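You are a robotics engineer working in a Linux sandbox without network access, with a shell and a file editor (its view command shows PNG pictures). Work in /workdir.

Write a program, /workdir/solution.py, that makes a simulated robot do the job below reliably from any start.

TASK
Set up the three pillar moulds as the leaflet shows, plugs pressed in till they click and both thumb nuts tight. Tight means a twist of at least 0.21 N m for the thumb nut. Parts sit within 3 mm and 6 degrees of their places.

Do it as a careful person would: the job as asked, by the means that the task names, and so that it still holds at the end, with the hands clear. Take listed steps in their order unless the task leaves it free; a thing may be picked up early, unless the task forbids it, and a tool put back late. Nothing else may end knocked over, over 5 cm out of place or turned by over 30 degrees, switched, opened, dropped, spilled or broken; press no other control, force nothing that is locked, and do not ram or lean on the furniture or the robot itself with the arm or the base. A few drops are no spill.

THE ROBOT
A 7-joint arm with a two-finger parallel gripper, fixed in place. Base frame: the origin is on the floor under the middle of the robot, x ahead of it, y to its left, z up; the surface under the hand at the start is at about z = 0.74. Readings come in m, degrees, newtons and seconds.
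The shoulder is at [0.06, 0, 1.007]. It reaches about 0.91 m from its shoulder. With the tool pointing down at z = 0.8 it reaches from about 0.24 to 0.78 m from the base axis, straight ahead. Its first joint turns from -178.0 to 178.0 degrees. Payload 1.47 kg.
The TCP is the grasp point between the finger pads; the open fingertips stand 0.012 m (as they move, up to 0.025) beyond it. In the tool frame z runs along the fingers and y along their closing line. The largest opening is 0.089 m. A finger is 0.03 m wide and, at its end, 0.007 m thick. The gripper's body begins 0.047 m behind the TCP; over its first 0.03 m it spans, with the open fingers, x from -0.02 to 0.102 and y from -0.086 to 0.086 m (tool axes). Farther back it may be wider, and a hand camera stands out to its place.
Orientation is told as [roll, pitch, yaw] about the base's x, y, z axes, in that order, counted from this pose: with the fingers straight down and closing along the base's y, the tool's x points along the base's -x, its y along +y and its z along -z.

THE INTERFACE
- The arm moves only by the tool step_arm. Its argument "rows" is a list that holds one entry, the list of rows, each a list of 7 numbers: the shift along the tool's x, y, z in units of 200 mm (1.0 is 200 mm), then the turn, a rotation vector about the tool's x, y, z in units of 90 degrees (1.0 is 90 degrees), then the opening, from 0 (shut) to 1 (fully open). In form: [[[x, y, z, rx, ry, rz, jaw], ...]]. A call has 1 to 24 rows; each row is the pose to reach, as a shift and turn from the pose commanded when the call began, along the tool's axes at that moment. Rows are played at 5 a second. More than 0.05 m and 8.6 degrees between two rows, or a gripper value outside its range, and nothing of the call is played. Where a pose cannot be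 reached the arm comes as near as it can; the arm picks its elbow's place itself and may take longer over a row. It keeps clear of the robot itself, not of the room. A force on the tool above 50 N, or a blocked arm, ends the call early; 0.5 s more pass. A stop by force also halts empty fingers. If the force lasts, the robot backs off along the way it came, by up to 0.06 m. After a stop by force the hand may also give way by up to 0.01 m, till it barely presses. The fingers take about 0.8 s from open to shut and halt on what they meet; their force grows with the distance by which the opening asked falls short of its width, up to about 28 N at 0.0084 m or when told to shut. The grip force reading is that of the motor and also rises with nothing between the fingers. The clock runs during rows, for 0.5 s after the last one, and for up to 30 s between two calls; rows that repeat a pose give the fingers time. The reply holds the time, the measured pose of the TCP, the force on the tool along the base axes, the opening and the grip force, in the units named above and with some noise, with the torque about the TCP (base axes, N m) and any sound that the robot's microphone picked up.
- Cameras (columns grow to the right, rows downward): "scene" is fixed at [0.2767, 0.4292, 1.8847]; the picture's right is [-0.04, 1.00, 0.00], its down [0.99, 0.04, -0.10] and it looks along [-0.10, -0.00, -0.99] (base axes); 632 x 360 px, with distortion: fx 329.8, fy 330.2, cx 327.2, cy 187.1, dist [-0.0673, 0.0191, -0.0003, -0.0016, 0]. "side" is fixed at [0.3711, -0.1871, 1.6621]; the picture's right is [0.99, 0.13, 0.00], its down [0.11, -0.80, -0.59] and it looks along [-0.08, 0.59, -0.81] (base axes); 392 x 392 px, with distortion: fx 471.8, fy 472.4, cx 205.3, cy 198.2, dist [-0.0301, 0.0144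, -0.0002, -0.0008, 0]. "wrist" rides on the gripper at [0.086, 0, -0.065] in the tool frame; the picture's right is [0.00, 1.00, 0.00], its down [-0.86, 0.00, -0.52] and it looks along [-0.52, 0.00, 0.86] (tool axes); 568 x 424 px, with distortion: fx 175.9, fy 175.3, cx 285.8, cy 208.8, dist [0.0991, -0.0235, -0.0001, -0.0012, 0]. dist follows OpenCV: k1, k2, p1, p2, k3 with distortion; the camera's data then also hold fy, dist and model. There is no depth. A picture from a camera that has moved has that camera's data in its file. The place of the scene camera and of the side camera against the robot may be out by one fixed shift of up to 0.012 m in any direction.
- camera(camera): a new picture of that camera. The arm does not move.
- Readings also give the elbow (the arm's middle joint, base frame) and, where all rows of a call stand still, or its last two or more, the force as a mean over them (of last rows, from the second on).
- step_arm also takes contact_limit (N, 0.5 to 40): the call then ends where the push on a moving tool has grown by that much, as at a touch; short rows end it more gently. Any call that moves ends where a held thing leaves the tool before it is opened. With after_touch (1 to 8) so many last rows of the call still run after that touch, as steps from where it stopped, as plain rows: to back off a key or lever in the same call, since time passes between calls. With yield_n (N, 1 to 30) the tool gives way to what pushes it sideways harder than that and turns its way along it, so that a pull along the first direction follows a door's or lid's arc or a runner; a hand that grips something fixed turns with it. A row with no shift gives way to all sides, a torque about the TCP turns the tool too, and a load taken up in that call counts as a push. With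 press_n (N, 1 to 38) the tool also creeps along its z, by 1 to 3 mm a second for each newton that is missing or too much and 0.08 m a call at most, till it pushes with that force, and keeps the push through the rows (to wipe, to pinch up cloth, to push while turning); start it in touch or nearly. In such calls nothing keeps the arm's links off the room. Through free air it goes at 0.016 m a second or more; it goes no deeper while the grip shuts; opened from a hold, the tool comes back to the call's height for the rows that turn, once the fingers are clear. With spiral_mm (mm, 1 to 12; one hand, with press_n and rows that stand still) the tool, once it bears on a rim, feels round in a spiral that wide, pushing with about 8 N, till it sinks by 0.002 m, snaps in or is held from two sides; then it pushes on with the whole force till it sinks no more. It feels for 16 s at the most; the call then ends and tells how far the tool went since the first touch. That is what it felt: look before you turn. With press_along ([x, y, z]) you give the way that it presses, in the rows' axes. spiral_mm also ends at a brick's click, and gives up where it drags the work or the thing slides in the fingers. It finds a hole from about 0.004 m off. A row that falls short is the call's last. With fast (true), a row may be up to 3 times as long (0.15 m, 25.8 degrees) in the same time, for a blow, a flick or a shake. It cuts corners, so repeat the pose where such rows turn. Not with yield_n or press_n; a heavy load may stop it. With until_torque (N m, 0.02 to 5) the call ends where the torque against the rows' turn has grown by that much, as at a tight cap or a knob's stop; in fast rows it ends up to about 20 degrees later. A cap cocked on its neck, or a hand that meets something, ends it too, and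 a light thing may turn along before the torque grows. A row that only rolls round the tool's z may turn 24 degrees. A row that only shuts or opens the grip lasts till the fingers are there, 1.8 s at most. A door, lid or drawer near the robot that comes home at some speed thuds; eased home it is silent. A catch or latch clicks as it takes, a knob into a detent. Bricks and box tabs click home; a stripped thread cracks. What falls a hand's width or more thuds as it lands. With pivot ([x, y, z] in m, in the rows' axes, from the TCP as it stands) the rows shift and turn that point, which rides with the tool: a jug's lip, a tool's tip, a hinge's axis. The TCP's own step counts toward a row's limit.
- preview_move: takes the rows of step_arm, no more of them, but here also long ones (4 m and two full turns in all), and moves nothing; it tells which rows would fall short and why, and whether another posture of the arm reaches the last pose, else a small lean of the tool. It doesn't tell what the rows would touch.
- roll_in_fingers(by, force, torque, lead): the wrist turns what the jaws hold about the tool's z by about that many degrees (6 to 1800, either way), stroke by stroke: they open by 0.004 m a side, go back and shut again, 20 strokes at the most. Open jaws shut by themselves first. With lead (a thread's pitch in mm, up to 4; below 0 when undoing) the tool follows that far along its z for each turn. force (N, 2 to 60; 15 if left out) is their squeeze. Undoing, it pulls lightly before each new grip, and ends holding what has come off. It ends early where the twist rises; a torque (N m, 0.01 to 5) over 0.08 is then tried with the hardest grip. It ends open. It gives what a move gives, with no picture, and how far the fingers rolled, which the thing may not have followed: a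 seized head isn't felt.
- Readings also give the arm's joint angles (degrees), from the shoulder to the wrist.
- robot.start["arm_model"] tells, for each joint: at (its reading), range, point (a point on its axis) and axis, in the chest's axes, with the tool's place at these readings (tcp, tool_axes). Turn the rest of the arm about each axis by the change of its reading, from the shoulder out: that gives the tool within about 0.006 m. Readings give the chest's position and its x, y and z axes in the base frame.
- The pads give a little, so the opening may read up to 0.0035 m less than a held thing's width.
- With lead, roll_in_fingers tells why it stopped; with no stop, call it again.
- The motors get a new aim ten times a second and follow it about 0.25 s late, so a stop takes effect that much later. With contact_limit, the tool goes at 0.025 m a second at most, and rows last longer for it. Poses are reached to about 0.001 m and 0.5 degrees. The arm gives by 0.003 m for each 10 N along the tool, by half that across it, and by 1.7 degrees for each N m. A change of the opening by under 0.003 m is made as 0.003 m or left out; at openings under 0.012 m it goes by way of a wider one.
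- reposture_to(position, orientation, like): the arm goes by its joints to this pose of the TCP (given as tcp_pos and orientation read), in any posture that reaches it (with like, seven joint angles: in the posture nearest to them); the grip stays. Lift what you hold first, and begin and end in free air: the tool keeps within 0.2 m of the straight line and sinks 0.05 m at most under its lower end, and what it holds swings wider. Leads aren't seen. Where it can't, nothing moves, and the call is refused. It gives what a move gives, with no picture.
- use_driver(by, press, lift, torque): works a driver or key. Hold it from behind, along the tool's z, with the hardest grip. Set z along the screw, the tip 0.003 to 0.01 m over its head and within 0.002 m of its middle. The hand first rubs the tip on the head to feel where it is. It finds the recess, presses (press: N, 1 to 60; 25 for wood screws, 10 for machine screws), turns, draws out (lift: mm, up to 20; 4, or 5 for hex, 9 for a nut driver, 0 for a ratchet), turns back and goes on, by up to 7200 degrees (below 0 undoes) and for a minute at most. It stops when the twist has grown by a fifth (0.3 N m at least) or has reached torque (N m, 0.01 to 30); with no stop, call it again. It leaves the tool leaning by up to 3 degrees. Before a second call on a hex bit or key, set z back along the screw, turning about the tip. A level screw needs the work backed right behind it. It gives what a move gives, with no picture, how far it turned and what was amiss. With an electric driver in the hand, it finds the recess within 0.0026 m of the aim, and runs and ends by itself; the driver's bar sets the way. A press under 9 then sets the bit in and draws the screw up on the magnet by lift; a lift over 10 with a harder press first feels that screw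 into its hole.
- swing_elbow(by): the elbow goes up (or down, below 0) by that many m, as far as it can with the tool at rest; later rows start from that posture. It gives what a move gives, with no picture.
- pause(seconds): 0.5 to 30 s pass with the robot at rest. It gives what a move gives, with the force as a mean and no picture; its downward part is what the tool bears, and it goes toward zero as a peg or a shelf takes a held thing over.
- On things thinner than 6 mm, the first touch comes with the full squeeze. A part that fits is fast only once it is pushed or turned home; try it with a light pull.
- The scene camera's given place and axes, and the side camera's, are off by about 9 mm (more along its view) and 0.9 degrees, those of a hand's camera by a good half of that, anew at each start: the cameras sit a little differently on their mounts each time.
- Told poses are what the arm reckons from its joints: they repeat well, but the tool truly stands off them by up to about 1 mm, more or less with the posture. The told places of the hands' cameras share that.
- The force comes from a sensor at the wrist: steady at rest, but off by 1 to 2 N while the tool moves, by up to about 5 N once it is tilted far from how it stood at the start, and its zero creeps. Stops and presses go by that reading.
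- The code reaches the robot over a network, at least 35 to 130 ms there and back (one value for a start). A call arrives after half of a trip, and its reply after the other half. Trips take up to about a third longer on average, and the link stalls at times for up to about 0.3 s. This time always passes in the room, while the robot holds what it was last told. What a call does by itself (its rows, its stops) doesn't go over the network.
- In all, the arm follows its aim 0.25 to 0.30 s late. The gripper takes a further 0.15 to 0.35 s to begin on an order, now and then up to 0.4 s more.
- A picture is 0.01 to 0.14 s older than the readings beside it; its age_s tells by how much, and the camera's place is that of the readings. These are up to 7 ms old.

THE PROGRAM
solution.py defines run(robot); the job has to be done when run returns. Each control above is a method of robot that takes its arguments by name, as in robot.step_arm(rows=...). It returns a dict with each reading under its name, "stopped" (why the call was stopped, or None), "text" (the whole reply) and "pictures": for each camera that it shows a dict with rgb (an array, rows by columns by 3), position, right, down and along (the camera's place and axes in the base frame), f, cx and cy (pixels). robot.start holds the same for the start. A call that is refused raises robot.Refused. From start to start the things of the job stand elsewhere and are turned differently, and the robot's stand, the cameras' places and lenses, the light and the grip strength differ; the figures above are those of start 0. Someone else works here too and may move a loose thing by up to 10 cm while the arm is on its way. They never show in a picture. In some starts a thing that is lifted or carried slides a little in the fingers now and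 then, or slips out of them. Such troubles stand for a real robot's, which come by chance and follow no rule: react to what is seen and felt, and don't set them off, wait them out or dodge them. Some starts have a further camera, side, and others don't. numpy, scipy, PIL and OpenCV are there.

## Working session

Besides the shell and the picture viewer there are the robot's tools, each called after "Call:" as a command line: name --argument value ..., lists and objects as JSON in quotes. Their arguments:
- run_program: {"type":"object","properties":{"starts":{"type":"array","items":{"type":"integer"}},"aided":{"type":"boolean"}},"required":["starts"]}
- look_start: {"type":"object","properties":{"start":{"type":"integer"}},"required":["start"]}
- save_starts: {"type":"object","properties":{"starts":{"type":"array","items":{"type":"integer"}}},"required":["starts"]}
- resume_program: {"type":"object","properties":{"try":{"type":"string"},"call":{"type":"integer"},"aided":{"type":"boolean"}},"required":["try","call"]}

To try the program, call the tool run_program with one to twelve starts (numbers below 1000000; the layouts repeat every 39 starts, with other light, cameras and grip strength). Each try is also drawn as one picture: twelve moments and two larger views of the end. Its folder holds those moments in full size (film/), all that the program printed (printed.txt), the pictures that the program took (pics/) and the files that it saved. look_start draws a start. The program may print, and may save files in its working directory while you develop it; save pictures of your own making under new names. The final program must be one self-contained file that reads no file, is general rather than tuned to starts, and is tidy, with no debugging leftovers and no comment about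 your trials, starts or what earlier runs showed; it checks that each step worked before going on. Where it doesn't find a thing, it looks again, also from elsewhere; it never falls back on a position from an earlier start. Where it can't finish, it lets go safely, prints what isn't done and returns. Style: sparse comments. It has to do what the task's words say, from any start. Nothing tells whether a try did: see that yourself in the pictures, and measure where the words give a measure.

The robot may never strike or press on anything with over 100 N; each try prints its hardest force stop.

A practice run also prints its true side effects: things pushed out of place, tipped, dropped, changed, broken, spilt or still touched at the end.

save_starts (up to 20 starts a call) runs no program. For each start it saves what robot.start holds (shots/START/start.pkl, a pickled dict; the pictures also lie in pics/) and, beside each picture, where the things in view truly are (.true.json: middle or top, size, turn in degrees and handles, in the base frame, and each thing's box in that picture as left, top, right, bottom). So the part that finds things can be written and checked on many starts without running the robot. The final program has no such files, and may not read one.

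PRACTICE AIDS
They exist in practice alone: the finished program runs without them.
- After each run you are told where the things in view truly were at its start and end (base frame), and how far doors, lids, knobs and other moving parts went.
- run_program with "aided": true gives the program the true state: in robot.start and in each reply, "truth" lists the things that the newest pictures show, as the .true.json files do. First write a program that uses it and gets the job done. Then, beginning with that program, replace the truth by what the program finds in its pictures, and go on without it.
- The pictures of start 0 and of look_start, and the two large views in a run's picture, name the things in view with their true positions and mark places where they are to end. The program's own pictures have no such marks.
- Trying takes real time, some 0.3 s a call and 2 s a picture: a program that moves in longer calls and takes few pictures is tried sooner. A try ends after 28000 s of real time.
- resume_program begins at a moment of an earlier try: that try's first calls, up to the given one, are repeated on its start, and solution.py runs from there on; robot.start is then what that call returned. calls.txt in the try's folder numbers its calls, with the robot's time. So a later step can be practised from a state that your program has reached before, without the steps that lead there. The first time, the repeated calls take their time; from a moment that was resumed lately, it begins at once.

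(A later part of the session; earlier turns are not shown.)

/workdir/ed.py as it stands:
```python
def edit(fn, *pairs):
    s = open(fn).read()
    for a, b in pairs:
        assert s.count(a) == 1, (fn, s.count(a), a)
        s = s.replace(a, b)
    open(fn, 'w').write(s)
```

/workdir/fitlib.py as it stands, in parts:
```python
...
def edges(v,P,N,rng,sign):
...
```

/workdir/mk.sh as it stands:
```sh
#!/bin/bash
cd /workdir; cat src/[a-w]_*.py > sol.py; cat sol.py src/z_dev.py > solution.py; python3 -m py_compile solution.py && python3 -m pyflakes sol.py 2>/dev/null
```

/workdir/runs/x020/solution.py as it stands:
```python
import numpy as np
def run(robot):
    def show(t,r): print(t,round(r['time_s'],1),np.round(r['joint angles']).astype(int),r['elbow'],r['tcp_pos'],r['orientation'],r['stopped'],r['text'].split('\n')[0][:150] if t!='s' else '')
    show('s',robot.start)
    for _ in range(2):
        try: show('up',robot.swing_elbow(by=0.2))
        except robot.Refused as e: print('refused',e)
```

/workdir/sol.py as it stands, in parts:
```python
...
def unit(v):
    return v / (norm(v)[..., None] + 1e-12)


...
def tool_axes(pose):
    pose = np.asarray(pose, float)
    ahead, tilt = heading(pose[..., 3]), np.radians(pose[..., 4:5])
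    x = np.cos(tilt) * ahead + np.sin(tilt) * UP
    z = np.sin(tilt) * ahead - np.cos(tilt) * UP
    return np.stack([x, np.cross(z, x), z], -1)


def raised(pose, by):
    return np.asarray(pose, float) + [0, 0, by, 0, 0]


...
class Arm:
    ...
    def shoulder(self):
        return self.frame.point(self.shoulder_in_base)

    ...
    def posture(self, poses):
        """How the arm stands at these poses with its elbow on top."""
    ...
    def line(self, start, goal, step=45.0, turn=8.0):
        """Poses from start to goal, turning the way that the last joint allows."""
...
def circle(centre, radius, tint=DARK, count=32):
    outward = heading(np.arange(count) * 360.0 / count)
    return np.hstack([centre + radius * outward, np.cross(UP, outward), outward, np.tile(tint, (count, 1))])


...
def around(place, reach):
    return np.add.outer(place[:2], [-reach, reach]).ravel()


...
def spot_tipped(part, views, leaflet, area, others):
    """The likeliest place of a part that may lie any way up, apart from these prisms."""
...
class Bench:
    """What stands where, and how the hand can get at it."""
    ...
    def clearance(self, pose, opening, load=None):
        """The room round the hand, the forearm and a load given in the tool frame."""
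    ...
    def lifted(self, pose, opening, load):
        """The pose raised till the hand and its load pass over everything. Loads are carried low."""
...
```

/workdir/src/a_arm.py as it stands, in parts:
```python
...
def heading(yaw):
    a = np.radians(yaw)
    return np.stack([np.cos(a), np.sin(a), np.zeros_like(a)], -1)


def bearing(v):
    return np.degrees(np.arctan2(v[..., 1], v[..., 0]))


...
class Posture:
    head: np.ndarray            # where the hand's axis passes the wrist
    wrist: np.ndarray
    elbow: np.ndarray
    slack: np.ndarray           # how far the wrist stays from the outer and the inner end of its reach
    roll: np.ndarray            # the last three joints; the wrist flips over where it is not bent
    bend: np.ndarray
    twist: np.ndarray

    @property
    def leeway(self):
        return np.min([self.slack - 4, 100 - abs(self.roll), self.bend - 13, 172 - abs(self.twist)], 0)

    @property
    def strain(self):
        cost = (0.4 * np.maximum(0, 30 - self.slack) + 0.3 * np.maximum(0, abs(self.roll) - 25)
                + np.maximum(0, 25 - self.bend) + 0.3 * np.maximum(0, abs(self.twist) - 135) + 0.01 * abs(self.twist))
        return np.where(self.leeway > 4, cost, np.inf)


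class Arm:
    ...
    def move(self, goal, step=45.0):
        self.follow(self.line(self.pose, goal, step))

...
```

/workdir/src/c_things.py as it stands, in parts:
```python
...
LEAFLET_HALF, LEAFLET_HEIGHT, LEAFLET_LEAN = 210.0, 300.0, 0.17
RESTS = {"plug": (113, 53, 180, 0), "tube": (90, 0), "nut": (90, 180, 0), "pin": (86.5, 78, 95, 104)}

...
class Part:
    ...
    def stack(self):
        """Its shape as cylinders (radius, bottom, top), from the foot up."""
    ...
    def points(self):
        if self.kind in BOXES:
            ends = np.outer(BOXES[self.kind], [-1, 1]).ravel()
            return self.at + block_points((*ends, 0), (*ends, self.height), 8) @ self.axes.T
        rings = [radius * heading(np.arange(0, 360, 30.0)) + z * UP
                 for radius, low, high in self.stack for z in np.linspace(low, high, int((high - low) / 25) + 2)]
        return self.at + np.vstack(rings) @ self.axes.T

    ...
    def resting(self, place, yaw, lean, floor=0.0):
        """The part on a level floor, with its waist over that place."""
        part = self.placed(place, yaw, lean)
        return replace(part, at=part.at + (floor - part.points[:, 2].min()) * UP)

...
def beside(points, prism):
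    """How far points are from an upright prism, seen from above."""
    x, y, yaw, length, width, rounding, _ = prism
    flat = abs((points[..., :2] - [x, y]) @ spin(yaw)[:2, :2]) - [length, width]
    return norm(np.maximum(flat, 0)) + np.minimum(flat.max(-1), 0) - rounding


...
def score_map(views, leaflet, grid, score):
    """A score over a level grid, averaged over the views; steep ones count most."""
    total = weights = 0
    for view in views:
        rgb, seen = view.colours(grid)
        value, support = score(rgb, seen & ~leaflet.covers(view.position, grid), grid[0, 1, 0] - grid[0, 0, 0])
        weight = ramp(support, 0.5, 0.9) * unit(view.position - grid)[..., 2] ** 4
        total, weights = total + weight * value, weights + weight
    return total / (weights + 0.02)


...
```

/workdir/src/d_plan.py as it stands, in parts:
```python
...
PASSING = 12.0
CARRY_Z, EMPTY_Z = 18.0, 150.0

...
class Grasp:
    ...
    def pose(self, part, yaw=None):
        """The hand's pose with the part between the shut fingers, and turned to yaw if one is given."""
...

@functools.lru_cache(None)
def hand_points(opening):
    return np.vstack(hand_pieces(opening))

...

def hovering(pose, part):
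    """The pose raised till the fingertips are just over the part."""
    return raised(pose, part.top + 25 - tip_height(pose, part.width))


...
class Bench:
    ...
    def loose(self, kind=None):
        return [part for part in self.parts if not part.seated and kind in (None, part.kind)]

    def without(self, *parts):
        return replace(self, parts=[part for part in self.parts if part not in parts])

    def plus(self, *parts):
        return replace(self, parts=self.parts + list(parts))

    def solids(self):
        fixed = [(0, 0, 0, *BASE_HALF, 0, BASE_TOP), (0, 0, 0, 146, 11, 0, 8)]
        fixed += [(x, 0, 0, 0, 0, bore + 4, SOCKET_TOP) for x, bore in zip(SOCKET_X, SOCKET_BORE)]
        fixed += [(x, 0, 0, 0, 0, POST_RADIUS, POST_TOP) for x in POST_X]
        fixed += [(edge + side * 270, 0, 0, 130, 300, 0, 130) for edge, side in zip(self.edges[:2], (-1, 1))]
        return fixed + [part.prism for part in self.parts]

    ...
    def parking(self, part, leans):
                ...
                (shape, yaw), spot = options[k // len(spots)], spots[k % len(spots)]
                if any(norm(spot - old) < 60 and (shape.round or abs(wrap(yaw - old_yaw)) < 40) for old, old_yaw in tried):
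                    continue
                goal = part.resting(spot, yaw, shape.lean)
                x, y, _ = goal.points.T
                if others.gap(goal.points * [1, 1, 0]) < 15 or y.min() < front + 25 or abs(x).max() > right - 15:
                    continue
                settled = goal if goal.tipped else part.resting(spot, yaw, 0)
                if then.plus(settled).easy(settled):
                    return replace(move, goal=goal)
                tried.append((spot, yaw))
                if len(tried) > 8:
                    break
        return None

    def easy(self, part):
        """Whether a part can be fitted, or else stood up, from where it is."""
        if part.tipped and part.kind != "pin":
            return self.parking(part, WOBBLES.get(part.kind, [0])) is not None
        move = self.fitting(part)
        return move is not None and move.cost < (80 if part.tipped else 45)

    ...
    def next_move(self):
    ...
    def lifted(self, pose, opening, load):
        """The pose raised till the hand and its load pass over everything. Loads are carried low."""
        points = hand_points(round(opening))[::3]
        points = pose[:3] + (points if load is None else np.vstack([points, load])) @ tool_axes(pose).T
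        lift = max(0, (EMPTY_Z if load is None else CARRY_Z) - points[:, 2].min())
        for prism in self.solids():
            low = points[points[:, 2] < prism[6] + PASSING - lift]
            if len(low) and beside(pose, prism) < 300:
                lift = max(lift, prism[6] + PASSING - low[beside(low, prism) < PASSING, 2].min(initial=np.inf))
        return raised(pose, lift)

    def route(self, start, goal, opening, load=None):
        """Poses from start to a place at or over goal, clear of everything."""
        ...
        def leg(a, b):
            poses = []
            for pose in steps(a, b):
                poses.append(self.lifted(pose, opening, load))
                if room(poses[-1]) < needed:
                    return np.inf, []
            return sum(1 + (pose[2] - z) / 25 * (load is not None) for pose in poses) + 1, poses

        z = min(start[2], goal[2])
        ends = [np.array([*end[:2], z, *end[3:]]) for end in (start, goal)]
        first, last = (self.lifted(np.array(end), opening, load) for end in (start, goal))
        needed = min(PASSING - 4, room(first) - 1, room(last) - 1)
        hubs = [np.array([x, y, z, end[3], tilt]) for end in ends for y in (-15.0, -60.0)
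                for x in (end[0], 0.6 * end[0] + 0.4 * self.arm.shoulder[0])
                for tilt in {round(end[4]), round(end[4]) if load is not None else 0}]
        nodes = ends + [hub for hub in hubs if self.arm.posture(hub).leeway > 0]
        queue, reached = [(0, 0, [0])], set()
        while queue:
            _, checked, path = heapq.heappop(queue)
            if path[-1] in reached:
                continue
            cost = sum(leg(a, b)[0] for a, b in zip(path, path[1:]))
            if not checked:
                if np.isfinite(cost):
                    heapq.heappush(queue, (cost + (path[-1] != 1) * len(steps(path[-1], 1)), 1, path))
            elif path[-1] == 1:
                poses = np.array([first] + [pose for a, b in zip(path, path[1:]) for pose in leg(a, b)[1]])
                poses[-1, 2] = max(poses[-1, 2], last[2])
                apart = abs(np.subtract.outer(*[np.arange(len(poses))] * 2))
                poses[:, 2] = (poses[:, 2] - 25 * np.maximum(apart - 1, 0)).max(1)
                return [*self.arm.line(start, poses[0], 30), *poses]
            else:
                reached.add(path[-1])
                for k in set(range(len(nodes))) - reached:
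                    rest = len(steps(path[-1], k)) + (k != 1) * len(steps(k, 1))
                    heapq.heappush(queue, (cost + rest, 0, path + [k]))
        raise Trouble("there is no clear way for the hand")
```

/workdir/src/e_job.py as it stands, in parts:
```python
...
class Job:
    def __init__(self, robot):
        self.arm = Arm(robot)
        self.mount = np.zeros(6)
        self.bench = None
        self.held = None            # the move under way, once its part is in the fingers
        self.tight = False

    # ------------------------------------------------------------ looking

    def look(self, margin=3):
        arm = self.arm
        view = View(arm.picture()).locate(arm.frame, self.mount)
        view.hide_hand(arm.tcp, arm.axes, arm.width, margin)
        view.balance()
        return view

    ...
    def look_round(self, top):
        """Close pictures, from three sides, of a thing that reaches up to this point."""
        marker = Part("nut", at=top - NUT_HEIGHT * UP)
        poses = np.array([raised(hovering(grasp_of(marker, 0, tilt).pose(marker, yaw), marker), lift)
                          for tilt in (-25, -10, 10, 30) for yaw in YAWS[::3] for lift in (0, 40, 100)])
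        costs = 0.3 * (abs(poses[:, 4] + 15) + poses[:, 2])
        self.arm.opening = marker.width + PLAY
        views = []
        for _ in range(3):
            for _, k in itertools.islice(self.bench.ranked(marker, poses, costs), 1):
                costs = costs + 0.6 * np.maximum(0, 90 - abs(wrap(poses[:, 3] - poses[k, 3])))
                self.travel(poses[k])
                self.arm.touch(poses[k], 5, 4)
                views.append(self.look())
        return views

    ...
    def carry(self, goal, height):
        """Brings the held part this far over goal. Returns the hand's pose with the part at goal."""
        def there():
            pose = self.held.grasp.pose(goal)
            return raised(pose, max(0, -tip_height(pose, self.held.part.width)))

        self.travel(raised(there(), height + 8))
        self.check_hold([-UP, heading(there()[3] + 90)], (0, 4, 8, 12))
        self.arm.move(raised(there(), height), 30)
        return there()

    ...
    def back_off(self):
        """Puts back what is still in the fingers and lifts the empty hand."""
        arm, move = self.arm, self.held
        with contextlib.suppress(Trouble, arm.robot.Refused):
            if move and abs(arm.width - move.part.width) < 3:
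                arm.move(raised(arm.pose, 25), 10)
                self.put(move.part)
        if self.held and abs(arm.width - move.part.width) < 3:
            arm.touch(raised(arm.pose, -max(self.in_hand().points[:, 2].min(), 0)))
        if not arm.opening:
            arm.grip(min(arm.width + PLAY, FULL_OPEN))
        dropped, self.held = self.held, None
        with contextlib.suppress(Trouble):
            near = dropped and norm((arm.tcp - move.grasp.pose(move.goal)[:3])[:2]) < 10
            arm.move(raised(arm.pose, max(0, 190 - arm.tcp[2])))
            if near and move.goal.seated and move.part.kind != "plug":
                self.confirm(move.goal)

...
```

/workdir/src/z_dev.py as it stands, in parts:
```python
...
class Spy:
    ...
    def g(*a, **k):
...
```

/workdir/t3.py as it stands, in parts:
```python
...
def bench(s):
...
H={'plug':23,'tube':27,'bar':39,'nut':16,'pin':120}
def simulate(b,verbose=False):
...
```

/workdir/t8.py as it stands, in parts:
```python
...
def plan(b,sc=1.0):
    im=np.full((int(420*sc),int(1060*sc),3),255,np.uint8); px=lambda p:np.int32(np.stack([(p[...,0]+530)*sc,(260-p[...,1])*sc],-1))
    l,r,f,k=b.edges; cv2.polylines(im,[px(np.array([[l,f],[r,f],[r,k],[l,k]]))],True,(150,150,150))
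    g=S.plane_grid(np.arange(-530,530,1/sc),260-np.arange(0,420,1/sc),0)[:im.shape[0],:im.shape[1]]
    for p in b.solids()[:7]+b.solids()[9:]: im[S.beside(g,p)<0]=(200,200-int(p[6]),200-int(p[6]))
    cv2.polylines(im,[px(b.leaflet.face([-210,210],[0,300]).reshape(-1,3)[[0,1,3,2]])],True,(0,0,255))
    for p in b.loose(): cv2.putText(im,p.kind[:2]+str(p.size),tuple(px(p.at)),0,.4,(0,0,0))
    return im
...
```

```bash
cd /workdir && python3 - <<'E'
from ed import edit
edit('src/d_plan.py',
("CARRY_Z, EMPTY_Z = 18.0, 150.0", "HEADROOM, EMPTY_Z = 20.0, 150.0"),
("""        lift = max(0, (EMPTY_Z if load is None else CARRY_Z) - points[:, 2].min())
        for prism in self.solids():
            low = points[points[:, 2] < prism[6] + PASSING - lift]
            if len(low) and beside(pose, prism) < 300:
                lift = max(lift, prism[6] + PASSING - low[beside(low, prism) < PASSING, 2].min(initial=np.inf))
""", """        lift = max(0, (EMPTY_Z if load is None else HEADROOM) - points[:, 2].min())
        for prism in self.solids():
            low = points[points[:, 2] < prism[6] + HEADROOM - lift]
            if len(low) and beside(pose, prism) < 300:
                lift = max(lift, prism[6] + HEADROOM - low[beside(low, prism) < PASSING, 2].min(initial=np.inf))
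"""),
("""        @functools.lru_cache(None)
        def leg(a, b):
""", """        def hazard(pose, course):
            \"\"\"A load is best carried low, and neither near the table's front edge nor towards it.\"\"\"
            if load is None:
                return 0
            top = pose[2] + (load @ tool_axes(pose)[2]).max()
            return (pose[2] - z) / 25 + max(0, self.edges[2] + 55 - pose[1] - top * min(course[1], 0)) / 10

        @functools.lru_cache(None)
        def leg(a, b):
"""),
("""            return sum(1 + (pose[2] - z) / 25 * (load is not None) for pose in poses) + 1, poses
""", """            return sum(1 + hazard(pose, unit(nodes[b][:2] - nodes[a][:2])) for pose in poses) + 1, poses
"""),
("for end in ends for y in (-15.0, -60.0)", "for end in ends for y in (-15.0, -44.0, -62.0)"),
)
edit('src/c_things.py', ("    total = weights = 0\n", "    total = weights = np.zeros(grid.shape[:2])\n"),
('"tube": (90, 0)', '"tube": (90, 65, 0)'))
edit('src/e_job.py', ("(0, 4, 8, 12))", "(0, 4, 8, 12, 16))"))
E
cat > t19.py <<'E'
from t3 import *
from t8 import plan
def routes(s,kinds):
    b=bench(s); im=plan(b,.6); px=lambda p:np.int32(np.stack([(p[...,0]+530)*.6,(260-p[...,1])*.6],-1))
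    while b.loose():
        m=b.next_move(); part,g,goal=m.part,m.grasp,m.goal
        if part.round: part.yaw=m.yaw
        P=g.pose(part); Q=g.pose(goal); C=S.raised(Q,H[part.kind] if goal.seated else 18)
        load=(part.points-P[:3])@S.tool_axes(P)
        w=np.array(b.without(part).route(P,C,part.width,load))
        if part.kind in kinds:
            for p in w:
                h=p[2]-P[2]+part.points[:,2].min(); cv2.circle(im,tuple(px(p)),2,(0,160,0) if h<45 else (0,160,255) if h<90 else (0,0,255),-1)
            cv2.polylines(im,[px(w)],False,(90,90,90))
        if goal.seated and goal.kind=='nut': goal.at[2]=120
        if not goal.seated and not goal.tipped: goal=goal.resting(goal.waist,goal.yaw,0)
        b=b.without(part).plus(goal)
    return im[30:245]
cv2.imwrite('o.png',np.vstack([np.hstack([routes(s,('pin','tube')),routes(s,('bar','nut','plug'))]) for s in map(int,sys.argv[1:])]))
E
time python3 t19.py 33 21 26 20
```

```text
real	3m29.276s
user	3m28.913s
sys	0m0.207s
```

View /workdir/o.png

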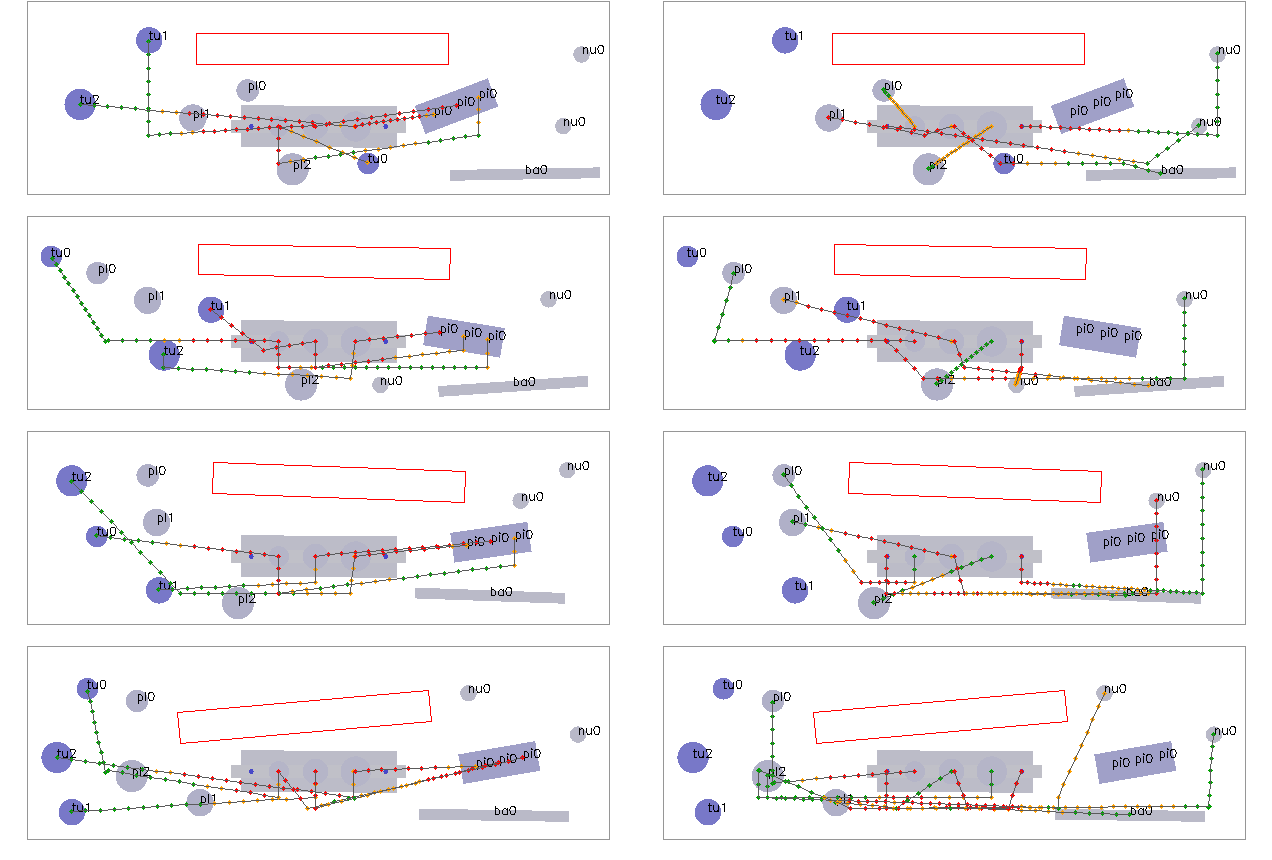

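```bash
cd /workdir && grep -n "ramp\b\|def sloped" src/d_plan.py; python3 - <<'E'
from ed import edit
edit('src/d_plan.py',
("""def hovering(pose, part):
""", """def sloped(poses):
    \"\"\"The poses raised so that they climb and sink in ramps.\"\"\"
    poses = np.array(poses)
    apart = abs(np.subtract.outer(*[np.arange(len(poses))] * 2))
    poses[:, 2] = (poses[:, 2] - 35 * np.maximum(apart - 1, 0)).max(1)
    return poses


def hovering(pose, part):
"""),
("(pose[2] - z) / 25 + max(0, self.edges[2] + 55 - pose[1] - top * min(course[1], 0)) / 10", "(pose[2] - z) / 10 + max(0, self.edges[2] + 50 - pose[1] - top * min(course[1], 0)) / 10"),
("unit(nodes[b][:2] - nodes[a][:2])) for pose in poses) + 1, poses", "unit(nodes[b][:2] - nodes[a][:2])) for pose in sloped(poses)) + 1, poses"),
("""                apart = abs(np.subtract.outer(*[np.arange(len(poses))] * 2))
                poses[:, 2] = (poses[:, 2] - 25 * np.maximum(apart - 1, 0)).max(1)
""", """                poses = sloped(poses)
"""),
)
edit('t19.py', ("def routes(s,kinds):", "def routes(s):"), ("im=plan(b,.6);", "ims=[plan(b,.6),plan(b,.6)];"), ("        if part.kind in kinds:\n", "        im=ims[part.kind not in ('pin','tube')]\n        if 1:\n"), ("    return im[30:245]", "    return np.hstack(ims)[30:245]"), ("np.hstack([routes(s,('pin','tube')),routes(s,('bar','nut','plug'))])", "routes(s)"))
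E
sed -n '/def route/,$p' src/d_plan.py | head -40; time python3 t19.py 33 21 26 20
```

```text
    def route(self, start, goal, opening, load=None):
        """Poses from start to a place at or over goal, clear of everything."""
        def room(pose):
            return min(self.clearance(pose, opening, load), self.arm.posture(pose).leeway + 8)

        def steps(a, b):
            return self.arm.line(nodes[a], nodes[b], 40 if load is None else 24)

        def hazard(pose, course):
            """A load is best carried low, and neither near the table's front edge nor towards it."""
            if load is None:
                return 0
            top = pose[2] + (load @ tool_axes(pose)[2]).max()
            return (pose[2] - z) / 10 + max(0, self.edges[2] + 50 - pose[1] - top * min(course[1], 0)) / 10

        @functools.lru_cache(None)
        def leg(a, b):
            poses = []
            for pose in steps(a, b):
                poses.append(self.lifted(pose, opening, load))
                if room(poses[-1]) < needed:
                    return np.inf, []
            return sum(1 + hazard(pose, unit(nodes[b][:2] - nodes[a][:2])) for pose in sloped(poses)) + 1, poses

        z = min(start[2], goal[2])
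        ends = [np.array([*end[:2], z, *end[3:]]) for end in (start, goal)]
        first, last = (self.lifted(np.array(end), opening, load) for end in (start, goal))
        needed = min(PASSING - 4, room(first) - 1, room(last) - 1)
        hubs = [np.array([x, y, z, end[3], tilt]) for end in ends for y in (-15.0, -44.0, -62.0)
                for x in (end[0], 0.6 * end[0] + 0.4 * self.arm.shoulder[0])
                for tilt in {round(end[4]), round(end[4]) if load is not None else 0}]
        nodes = ends + [hub for hub in hubs if self.arm.posture(hub).leeway > 0]
        queue, reached = [(0, 0, [0])], set()
        while queue:
            _, checked, path = heapq.heappop(queue)
            if path[-1] in reached:
                continue
            cost = sum(leg(a, b)[0] for a, b in zip(path, path[1:]))
            if not checked:
                if np.isfinite(cost):
real	1m51.408s
user	1m51.426s
sys	0m0.116s
```

View /workdir/o.png

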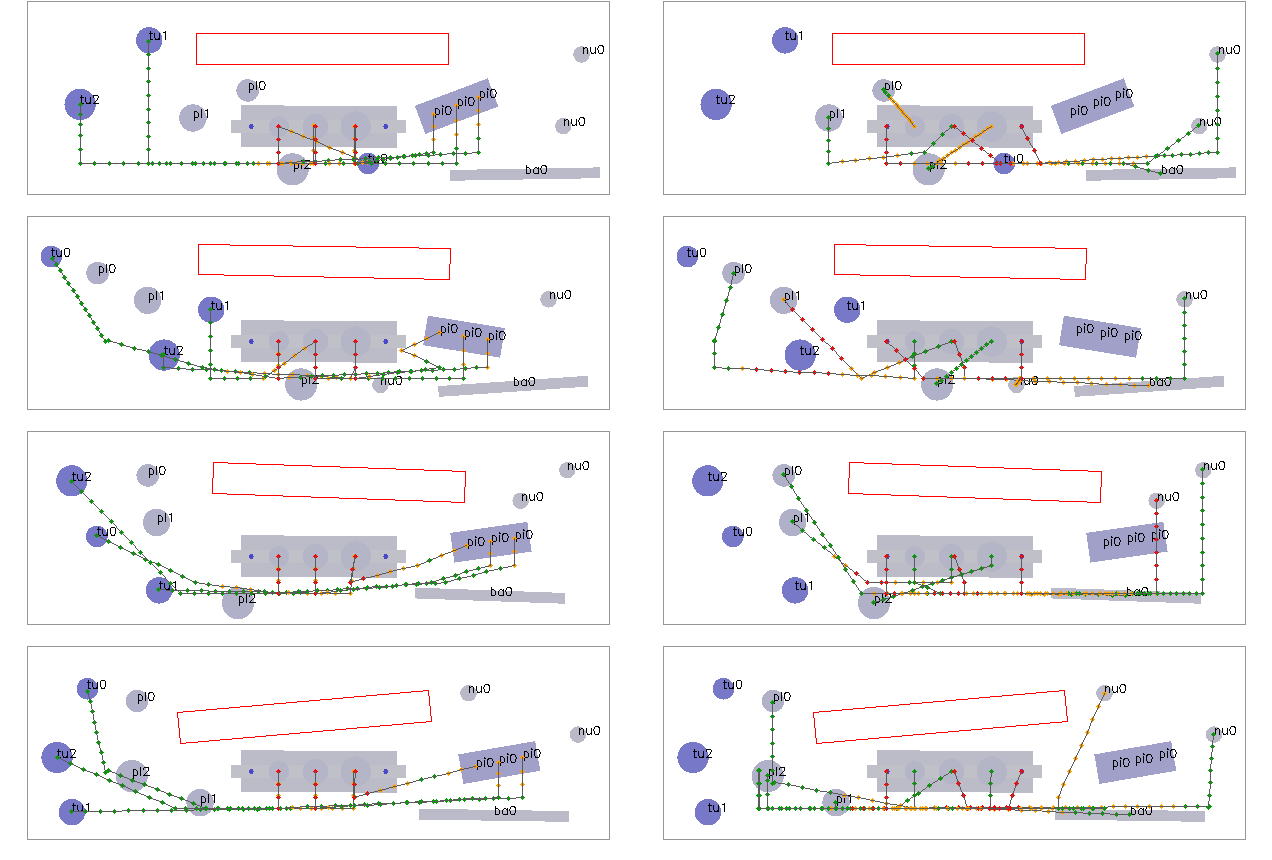

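```bash
cd /workdir && python3 - <<'E'
from ed import edit
edit('src/d_plan.py',
("poses[:, 2] - 35 * np", "poses[:, 2] - 32 * np"),
("40 if load is None else 24", "36 if load is None else 24"),
("max(0, self.edges[2] + 50 - pose[1] - top * min(course[1], 0)) / 10", "max(0, self.edges[2] + 45 - pose[1] - top * min(course[1], 0)) / 4"),
)
edit('src/e_job.py',
("""        self.tight = False

""", """        self.lost_at = None         # where the hand was when a part last left it
        self.tight = False

"""),
("""        for _ in range(3):
            place = spot_tipped(part, views, bench.leaflet, bench.edges, taken)
""", """        table = bench.edges + [10, -10, 10, -10]
        for reach in (1000,) * 3 if self.lost_at is None else (100, 200, 1000):
            area = table if reach == 1000 else np.clip(around(self.lost_at, reach), table[[0, 0, 2, 2]], table[[1, 1, 3, 3]])
            place = spot_tipped(part, views, bench.leaflet, area, taken)
"""),
("""        dropped, self.held = self.held, None
""", """        dropped, self.held = self.held, None
        if dropped:
            self.lost_at = arm.tcp
"""))
E
time python3 t19.py 33 21 26 20
```

```text
real	1m53.044s
user	1m53.089s
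sys	0m0.084s
```

View /workdir/o.png

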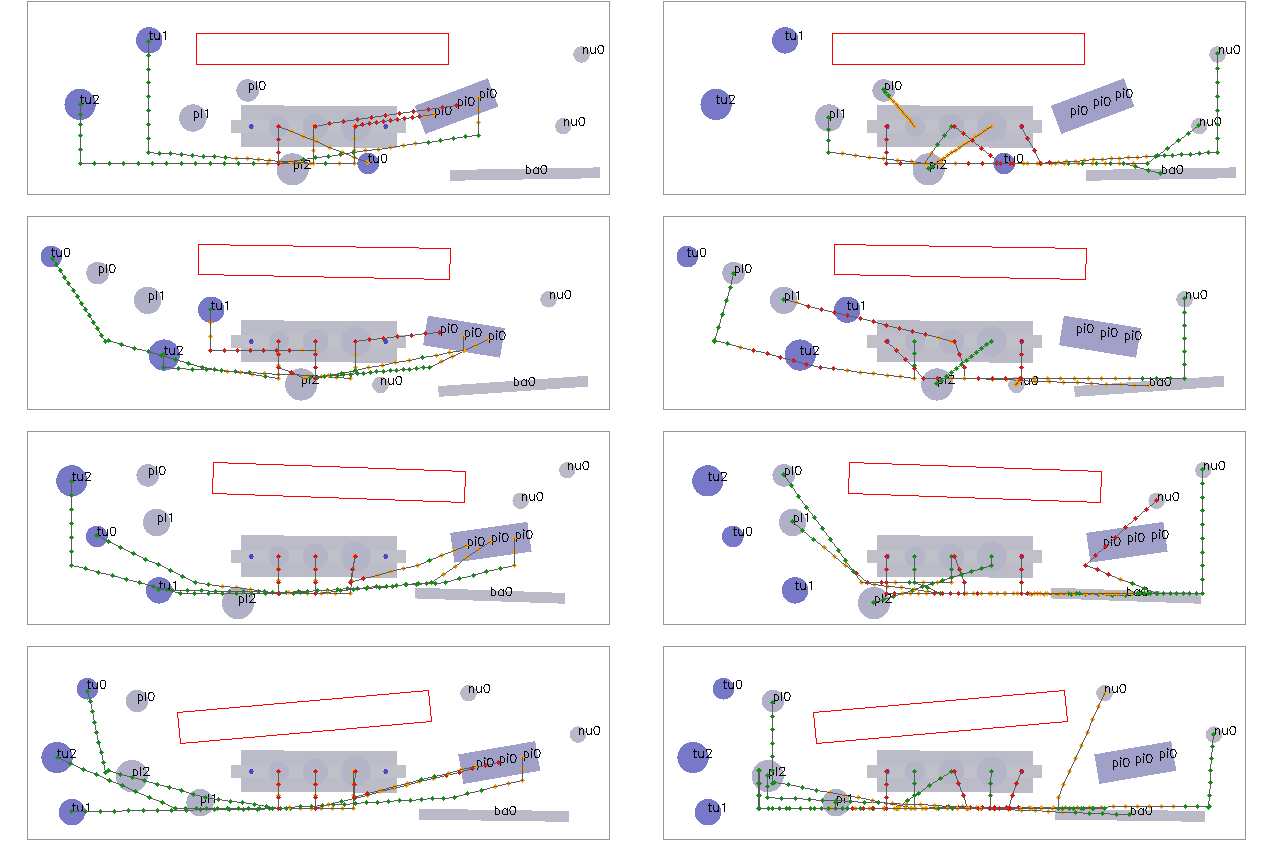

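```bash
cd /workdir && python3 - <<'E'
from ed import edit
edit('src/d_plan.py',
("max(0, self.edges[2] + 45 - pose[1] - top * min(course[1], 0)) / 4", "np.clip((self.edges[2] + 45 - pose[1] - top * min(course[1], 0)) / 4, 0, 12)"),
)
edit('src/e_job.py',
("        self.lost_at = None         # where", "        self.lost_at = np.zeros(3)  # where"),
("""        table = bench.edges + [10, -10, 10, -10]
        for reach in (1000,) * 3 if self.lost_at is None else (100, 200, 1000):
            area = table if reach == 1000 else np.clip(around(self.lost_at, reach), table[[0, 0, 2, 2]], table[[1, 1, 3, 3]])
""", """        for reach in (100, 250, 1000):
            area = np.clip(around(self.lost_at, reach), bench.edges[[0, 0, 2, 2]] + 10, bench.edges[[1, 1, 3, 3]] - 10)
"""))
E
./mk.sh; (python3 t3.py $(seq 0 2 38) > o1.txt 2>&1 &) ; sleep 1; timeout 570 python3 t3.py $(seq 1 2 37) > o2.txt 2>&1; grep -c . o1.txt o2.txt; grep -h "FAIL\|Error" o1.txt o2.txt | cut -c1-250
```

```text
o1.txt:17
o2.txt:19
24 pl0 -55/0>170/0:30|ba0*(-250,1,l0) 2/0>-150/0:58|FAIL there is no clear way for th[('bar', [275.0, -70.0], 0.0, 2), ('nut', [252.0, 66.0], 0.0, 0)] 20s
17 nu0*(300,-59,l0) 65/40>135/40:74|pi0*(372,104,l86) -155/-30>105/56:17|nu0*(-250,1,l0) 110/40>-15/40:90|FAIL there is no clear way for th[('nut', [275.0, 140.0], 0.0, 110), ('pin', [198.0, 40.0], 0.0, 0)] 26s
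35 pl2*(375,1,l0) 130/30>-180/30:63|pl0*(400,1,l0) 105/40>165/40:74|FAIL there is no clear way for th[('yellow plug', [-362.0, 171.0], 0.0, 105), ('slim tube', [-395.0, -46.0], 0.0, 0)] 10s
```

```bash
cd /workdir && cat > t20.py <<'E'
from t3 import *
r0=S.Bench.route
def route(self,start,goal,opening,load=None):
    try: return r0(self,start,goal,opening,load)
    except S.Trouble:
        print('start',start,'goal',goal,'load',load is not None,'shoulder',self.arm.shoulder)
        z=min(start[2],goal[2])
        for e,o in ((start,goal),(goal,start)):
          for y in (-15,-62):
            a=np.array([*e[:2],z,*e[3:]]); b=np.array([0.6*e[0]+.4*self.arm.shoulder[0],y,z,*e[3:]])
            P=[self.lifted(p,opening,load) for p in [a,*self.arm.line(a,b,40)]]
            print(' ',[(int(p[2]),int(self.clearance(p,opening,load)),int(self.arm.posture(p).leeway)) for p in P])
        a,b=[np.array([0.6*e[0]+.4*self.arm.shoulder[0],-62,z,*e[3:]]) for e in (start,goal)]
        P=[self.lifted(p,opening,load) for p in self.arm.line(a,b,40)]
        print(' mid',[(int(p[0]),int(p[3]),int(p[2]),int(self.clearance(p,opening,load)),int(self.arm.posture(p).leeway)) for p in P][::2])
        raise
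S.Bench.route=route
for s in map(int,sys.argv[1:]): print(s,simulate(bench(s))[:80])
E
python3 t20.py 24 17 35; sleep 20; grep -c . o1.txt; grep FAIL o1.txt | cut -c1-60
```

```text
start [195.42 -72.65  28.1    2.01   0.  ] goal [-180.72   41.     46.1  -150.      0.  ] load True shoulder [ -49.49 -324.89  266.9 ]
  [(48, 22, 14), (88, 20, 23), (173, 20, 40), (176, 20, 41)]
  [(48, 22, 14), (48, 20, 14), (112, 20, 29), (116, 18, 30)]
  [(48, 17, 16), (127, 14, 31), (176, 20, 42)]
  [(48, 17, 16), (89, 16, 23), (176, 20, 42), (71, 14, 20)]
 mid [(88, 10, 173, 20, 43), (71, 26, 133, 15, 35), (54, 42, 176, 20, 45), (36, 58, 153, 3, 41), (19, 74, 153, -17, 41), (1, 90, 153, -22, 41), (-15, 106, 153, -17, 42), (-32, 122, 153, 3, 42), (-50, 138, 176, 20, 47), (-67, 154, 100, 17, 29), (-84, 170, 101, 19, 29), (-102, 186, 116, 21, 33), (-119, 202, 112, 18, 31)]
24 pl0 -55/0>170/0:30|ba0*(-250,1,l0) 2/0>-150/0:58|FAIL there is no clear way for 
start [278.07 131.88  33.04 110.    40.  ] goal [-258.07    3.16   51.04  -15.     40.  ] load True shoulder [-150.75 -524.97  267.  ]
  [(107, 18, 13), (126, 13, 36), (148, 20, 33), (174, 20, 32), (170, 19, 29), (177, 20, 27), (181, 20, 25)]
  [(107, 18, 13), (129, 18, 36), (148, 16, 34), (178, 20, 33), (178, 21, 31), (165, 19, 28), (172, 20, 27), (65, 19, 20)]
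  [(53, 25, 29), (53, 25, 29), (53, 25, 29)]
  [(53, 25, 29), (53, 25, 27), (53, 25, 26)]
 mid [(86, 102, 65, 11, 13), (46, 86, 134, 16, -1), (6, 70, 134, 19, -6), (-34, 55, 61, 17, -14), (-74, 39, 134, 20, 16), (-114, 24, 61, 16, 28), (-154, 8, 53, 21, 35), (-195, -7, 53, 25, 29)]
17 nu0*(300,-59,l0) 65/40>135/40:74|pi0*(372,104,l86) -155/-30>105/56:17|nu0*(-250,
start [-359.38  162.56   44.01  105.     40.  ] goal [408.04  -1.15  62.01 165.    40.  ] load True shoulder [ 100.22 -526.01  267.1 ]
  [(64, 12, 10), (65, 22, 4), (74, 20, 1), (78, 20, 0), (84, 18, 0), (93, 19, 0), (144, 20, 0), (144, 21, 0)]
  [(64, 12, 10), (65, 20, 4), (74, 20, 2), (84, 22, 1), (93, 19, 0), (106, 16, 0), (144, 19, 0), (144, 19, 0), (114, 12, -2)]
  [(64, 25, 41), (64, 25, 40), (64, 25, 39), (95, 17, 41), (147, 15, 45)]
  [(64, 25, 41), (64, 25, 39), (64, 22, 37), (78, 20, 36), (78, 20, 35)]
 mid [(-137, 110, 76, 22, -6), (-60, 120, 76, 21, -6), (16, 130, 76, 16, 0), (93, 140, 76, 16, 20), (169, 150, 69, 21, 33), (246, 160, 78, 20, 37)]
35 pl2*(375,1,l0) 130/30>-180/30:63|pl0*(400,1,l0) 105/40>165/40:74|FAIL there is n
20
24 pl0 -55/0>170/0:30|ba0*(-250,1,l0) 2/0>-150/0:58|FAIL the
```

```bash
cd /workdir && python3 - <<'E'
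from ed import edit
edit('src/d_plan.py',
("""                if then.plus(settled).easy(settled):
                    return replace(move, goal=goal)
""", """                if then.plus(settled).easy(settled) and others.passable(replace(move, goal=goal)):
                    return replace(move, goal=goal)
"""),
("""    def easy(self, part):
""", """    def passable(self, move):
        start = move.grasp.pose(move.part, move.yaw)
        load = (move.part.points - start[:3]) @ tool_axes(start)
        with contextlib.suppress(Trouble):
            return self.route(start, raised(move.grasp.pose(move.goal), HEADROOM), move.part.width, load)

    def easy(self, part):
"""),
("""        nodes = ends + [hub for hub in hubs if self.arm.posture(hub).leeway > 0]
""", """        hubs += [self.arm.home] * (load is None)
        nodes = ends + [hub for hub in hubs if self.arm.posture(hub).leeway > 0]
"""))
edit('src/a_arm.py', ("""    @property
    def wound(self):
""", """    @property
    def home(self):
        \"\"\"An easy pose, high up between the robot and the mould base.\"\"\"
        azimuth = bearing(-self.shoulder)
        return np.array([*(self.shoulder + 300 * heading(azimuth))[:2], 400, azimuth, 0])

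    @property
    def wound(self):
"""))
edit('src/e_job.py', ("""        arm = self.arm
        azimuth = bearing(-arm.shoulder)
        pose = np.array([*(arm.shoulder + 300 * heading(azimuth))[:2], 400, azimuth, 0])
        try:
""", """        arm, pose = self.arm, self.arm.home
        try:
"""))
E
(python3 t3.py 24 35 > o1.txt 2>&1 &); python3 t3.py 17; sleep 45; cat o1.txt
```

```text
24 pl0 -55/0>170/0:30|ba0*(-250,1,l0) 2/0>30/0:58 35sTraceback (most recent call last):
  File "/workdir/t3.py", line 42, in <module>
    t=time.time(); r=simulate(bench(s)); print(s,r,'%.0fs'%(time.time()-t),flush=True)
                              ~~~~~^^^
  File "/workdir/t3.py", line 5, in bench
    arm=S.Arm(R); logs=[l for l in sorted(glob.glob(f'runs/*_start*/log.pkl')) if int(re.search(r'start(\d+)',l)[1])==s and l[5:8]>'013']
        ^^^^^
AttributeError: module 'sol' has no attribute 'Arm'
```

```bash
cd /workdir && timeout 400 python3 t3.py 17; cat o1.txt
```

```text
17 nu0*(300,-59,l0) 65/40>135/40:74|pi0*(372,104,l86) -155/-30>105/56:17|nu0*(250,-59,l0) 110/40>150/40:90|pi0 105/55>135/-31:61 52s
24 pl0 -55/0>170/0:30|ba0*(-250,1,l0) 2/0>30/0:58 35s
35 pl2*(375,1,l0) 130/30>-180/30:63|pl0*(-275,-59,l0) 105/40>60/40:74|nu0*(400,1,l0) -55/-25>120/-25:72 41s
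```

```bash
cd /workdir && ./mk.sh
```

```text
(no output)
```

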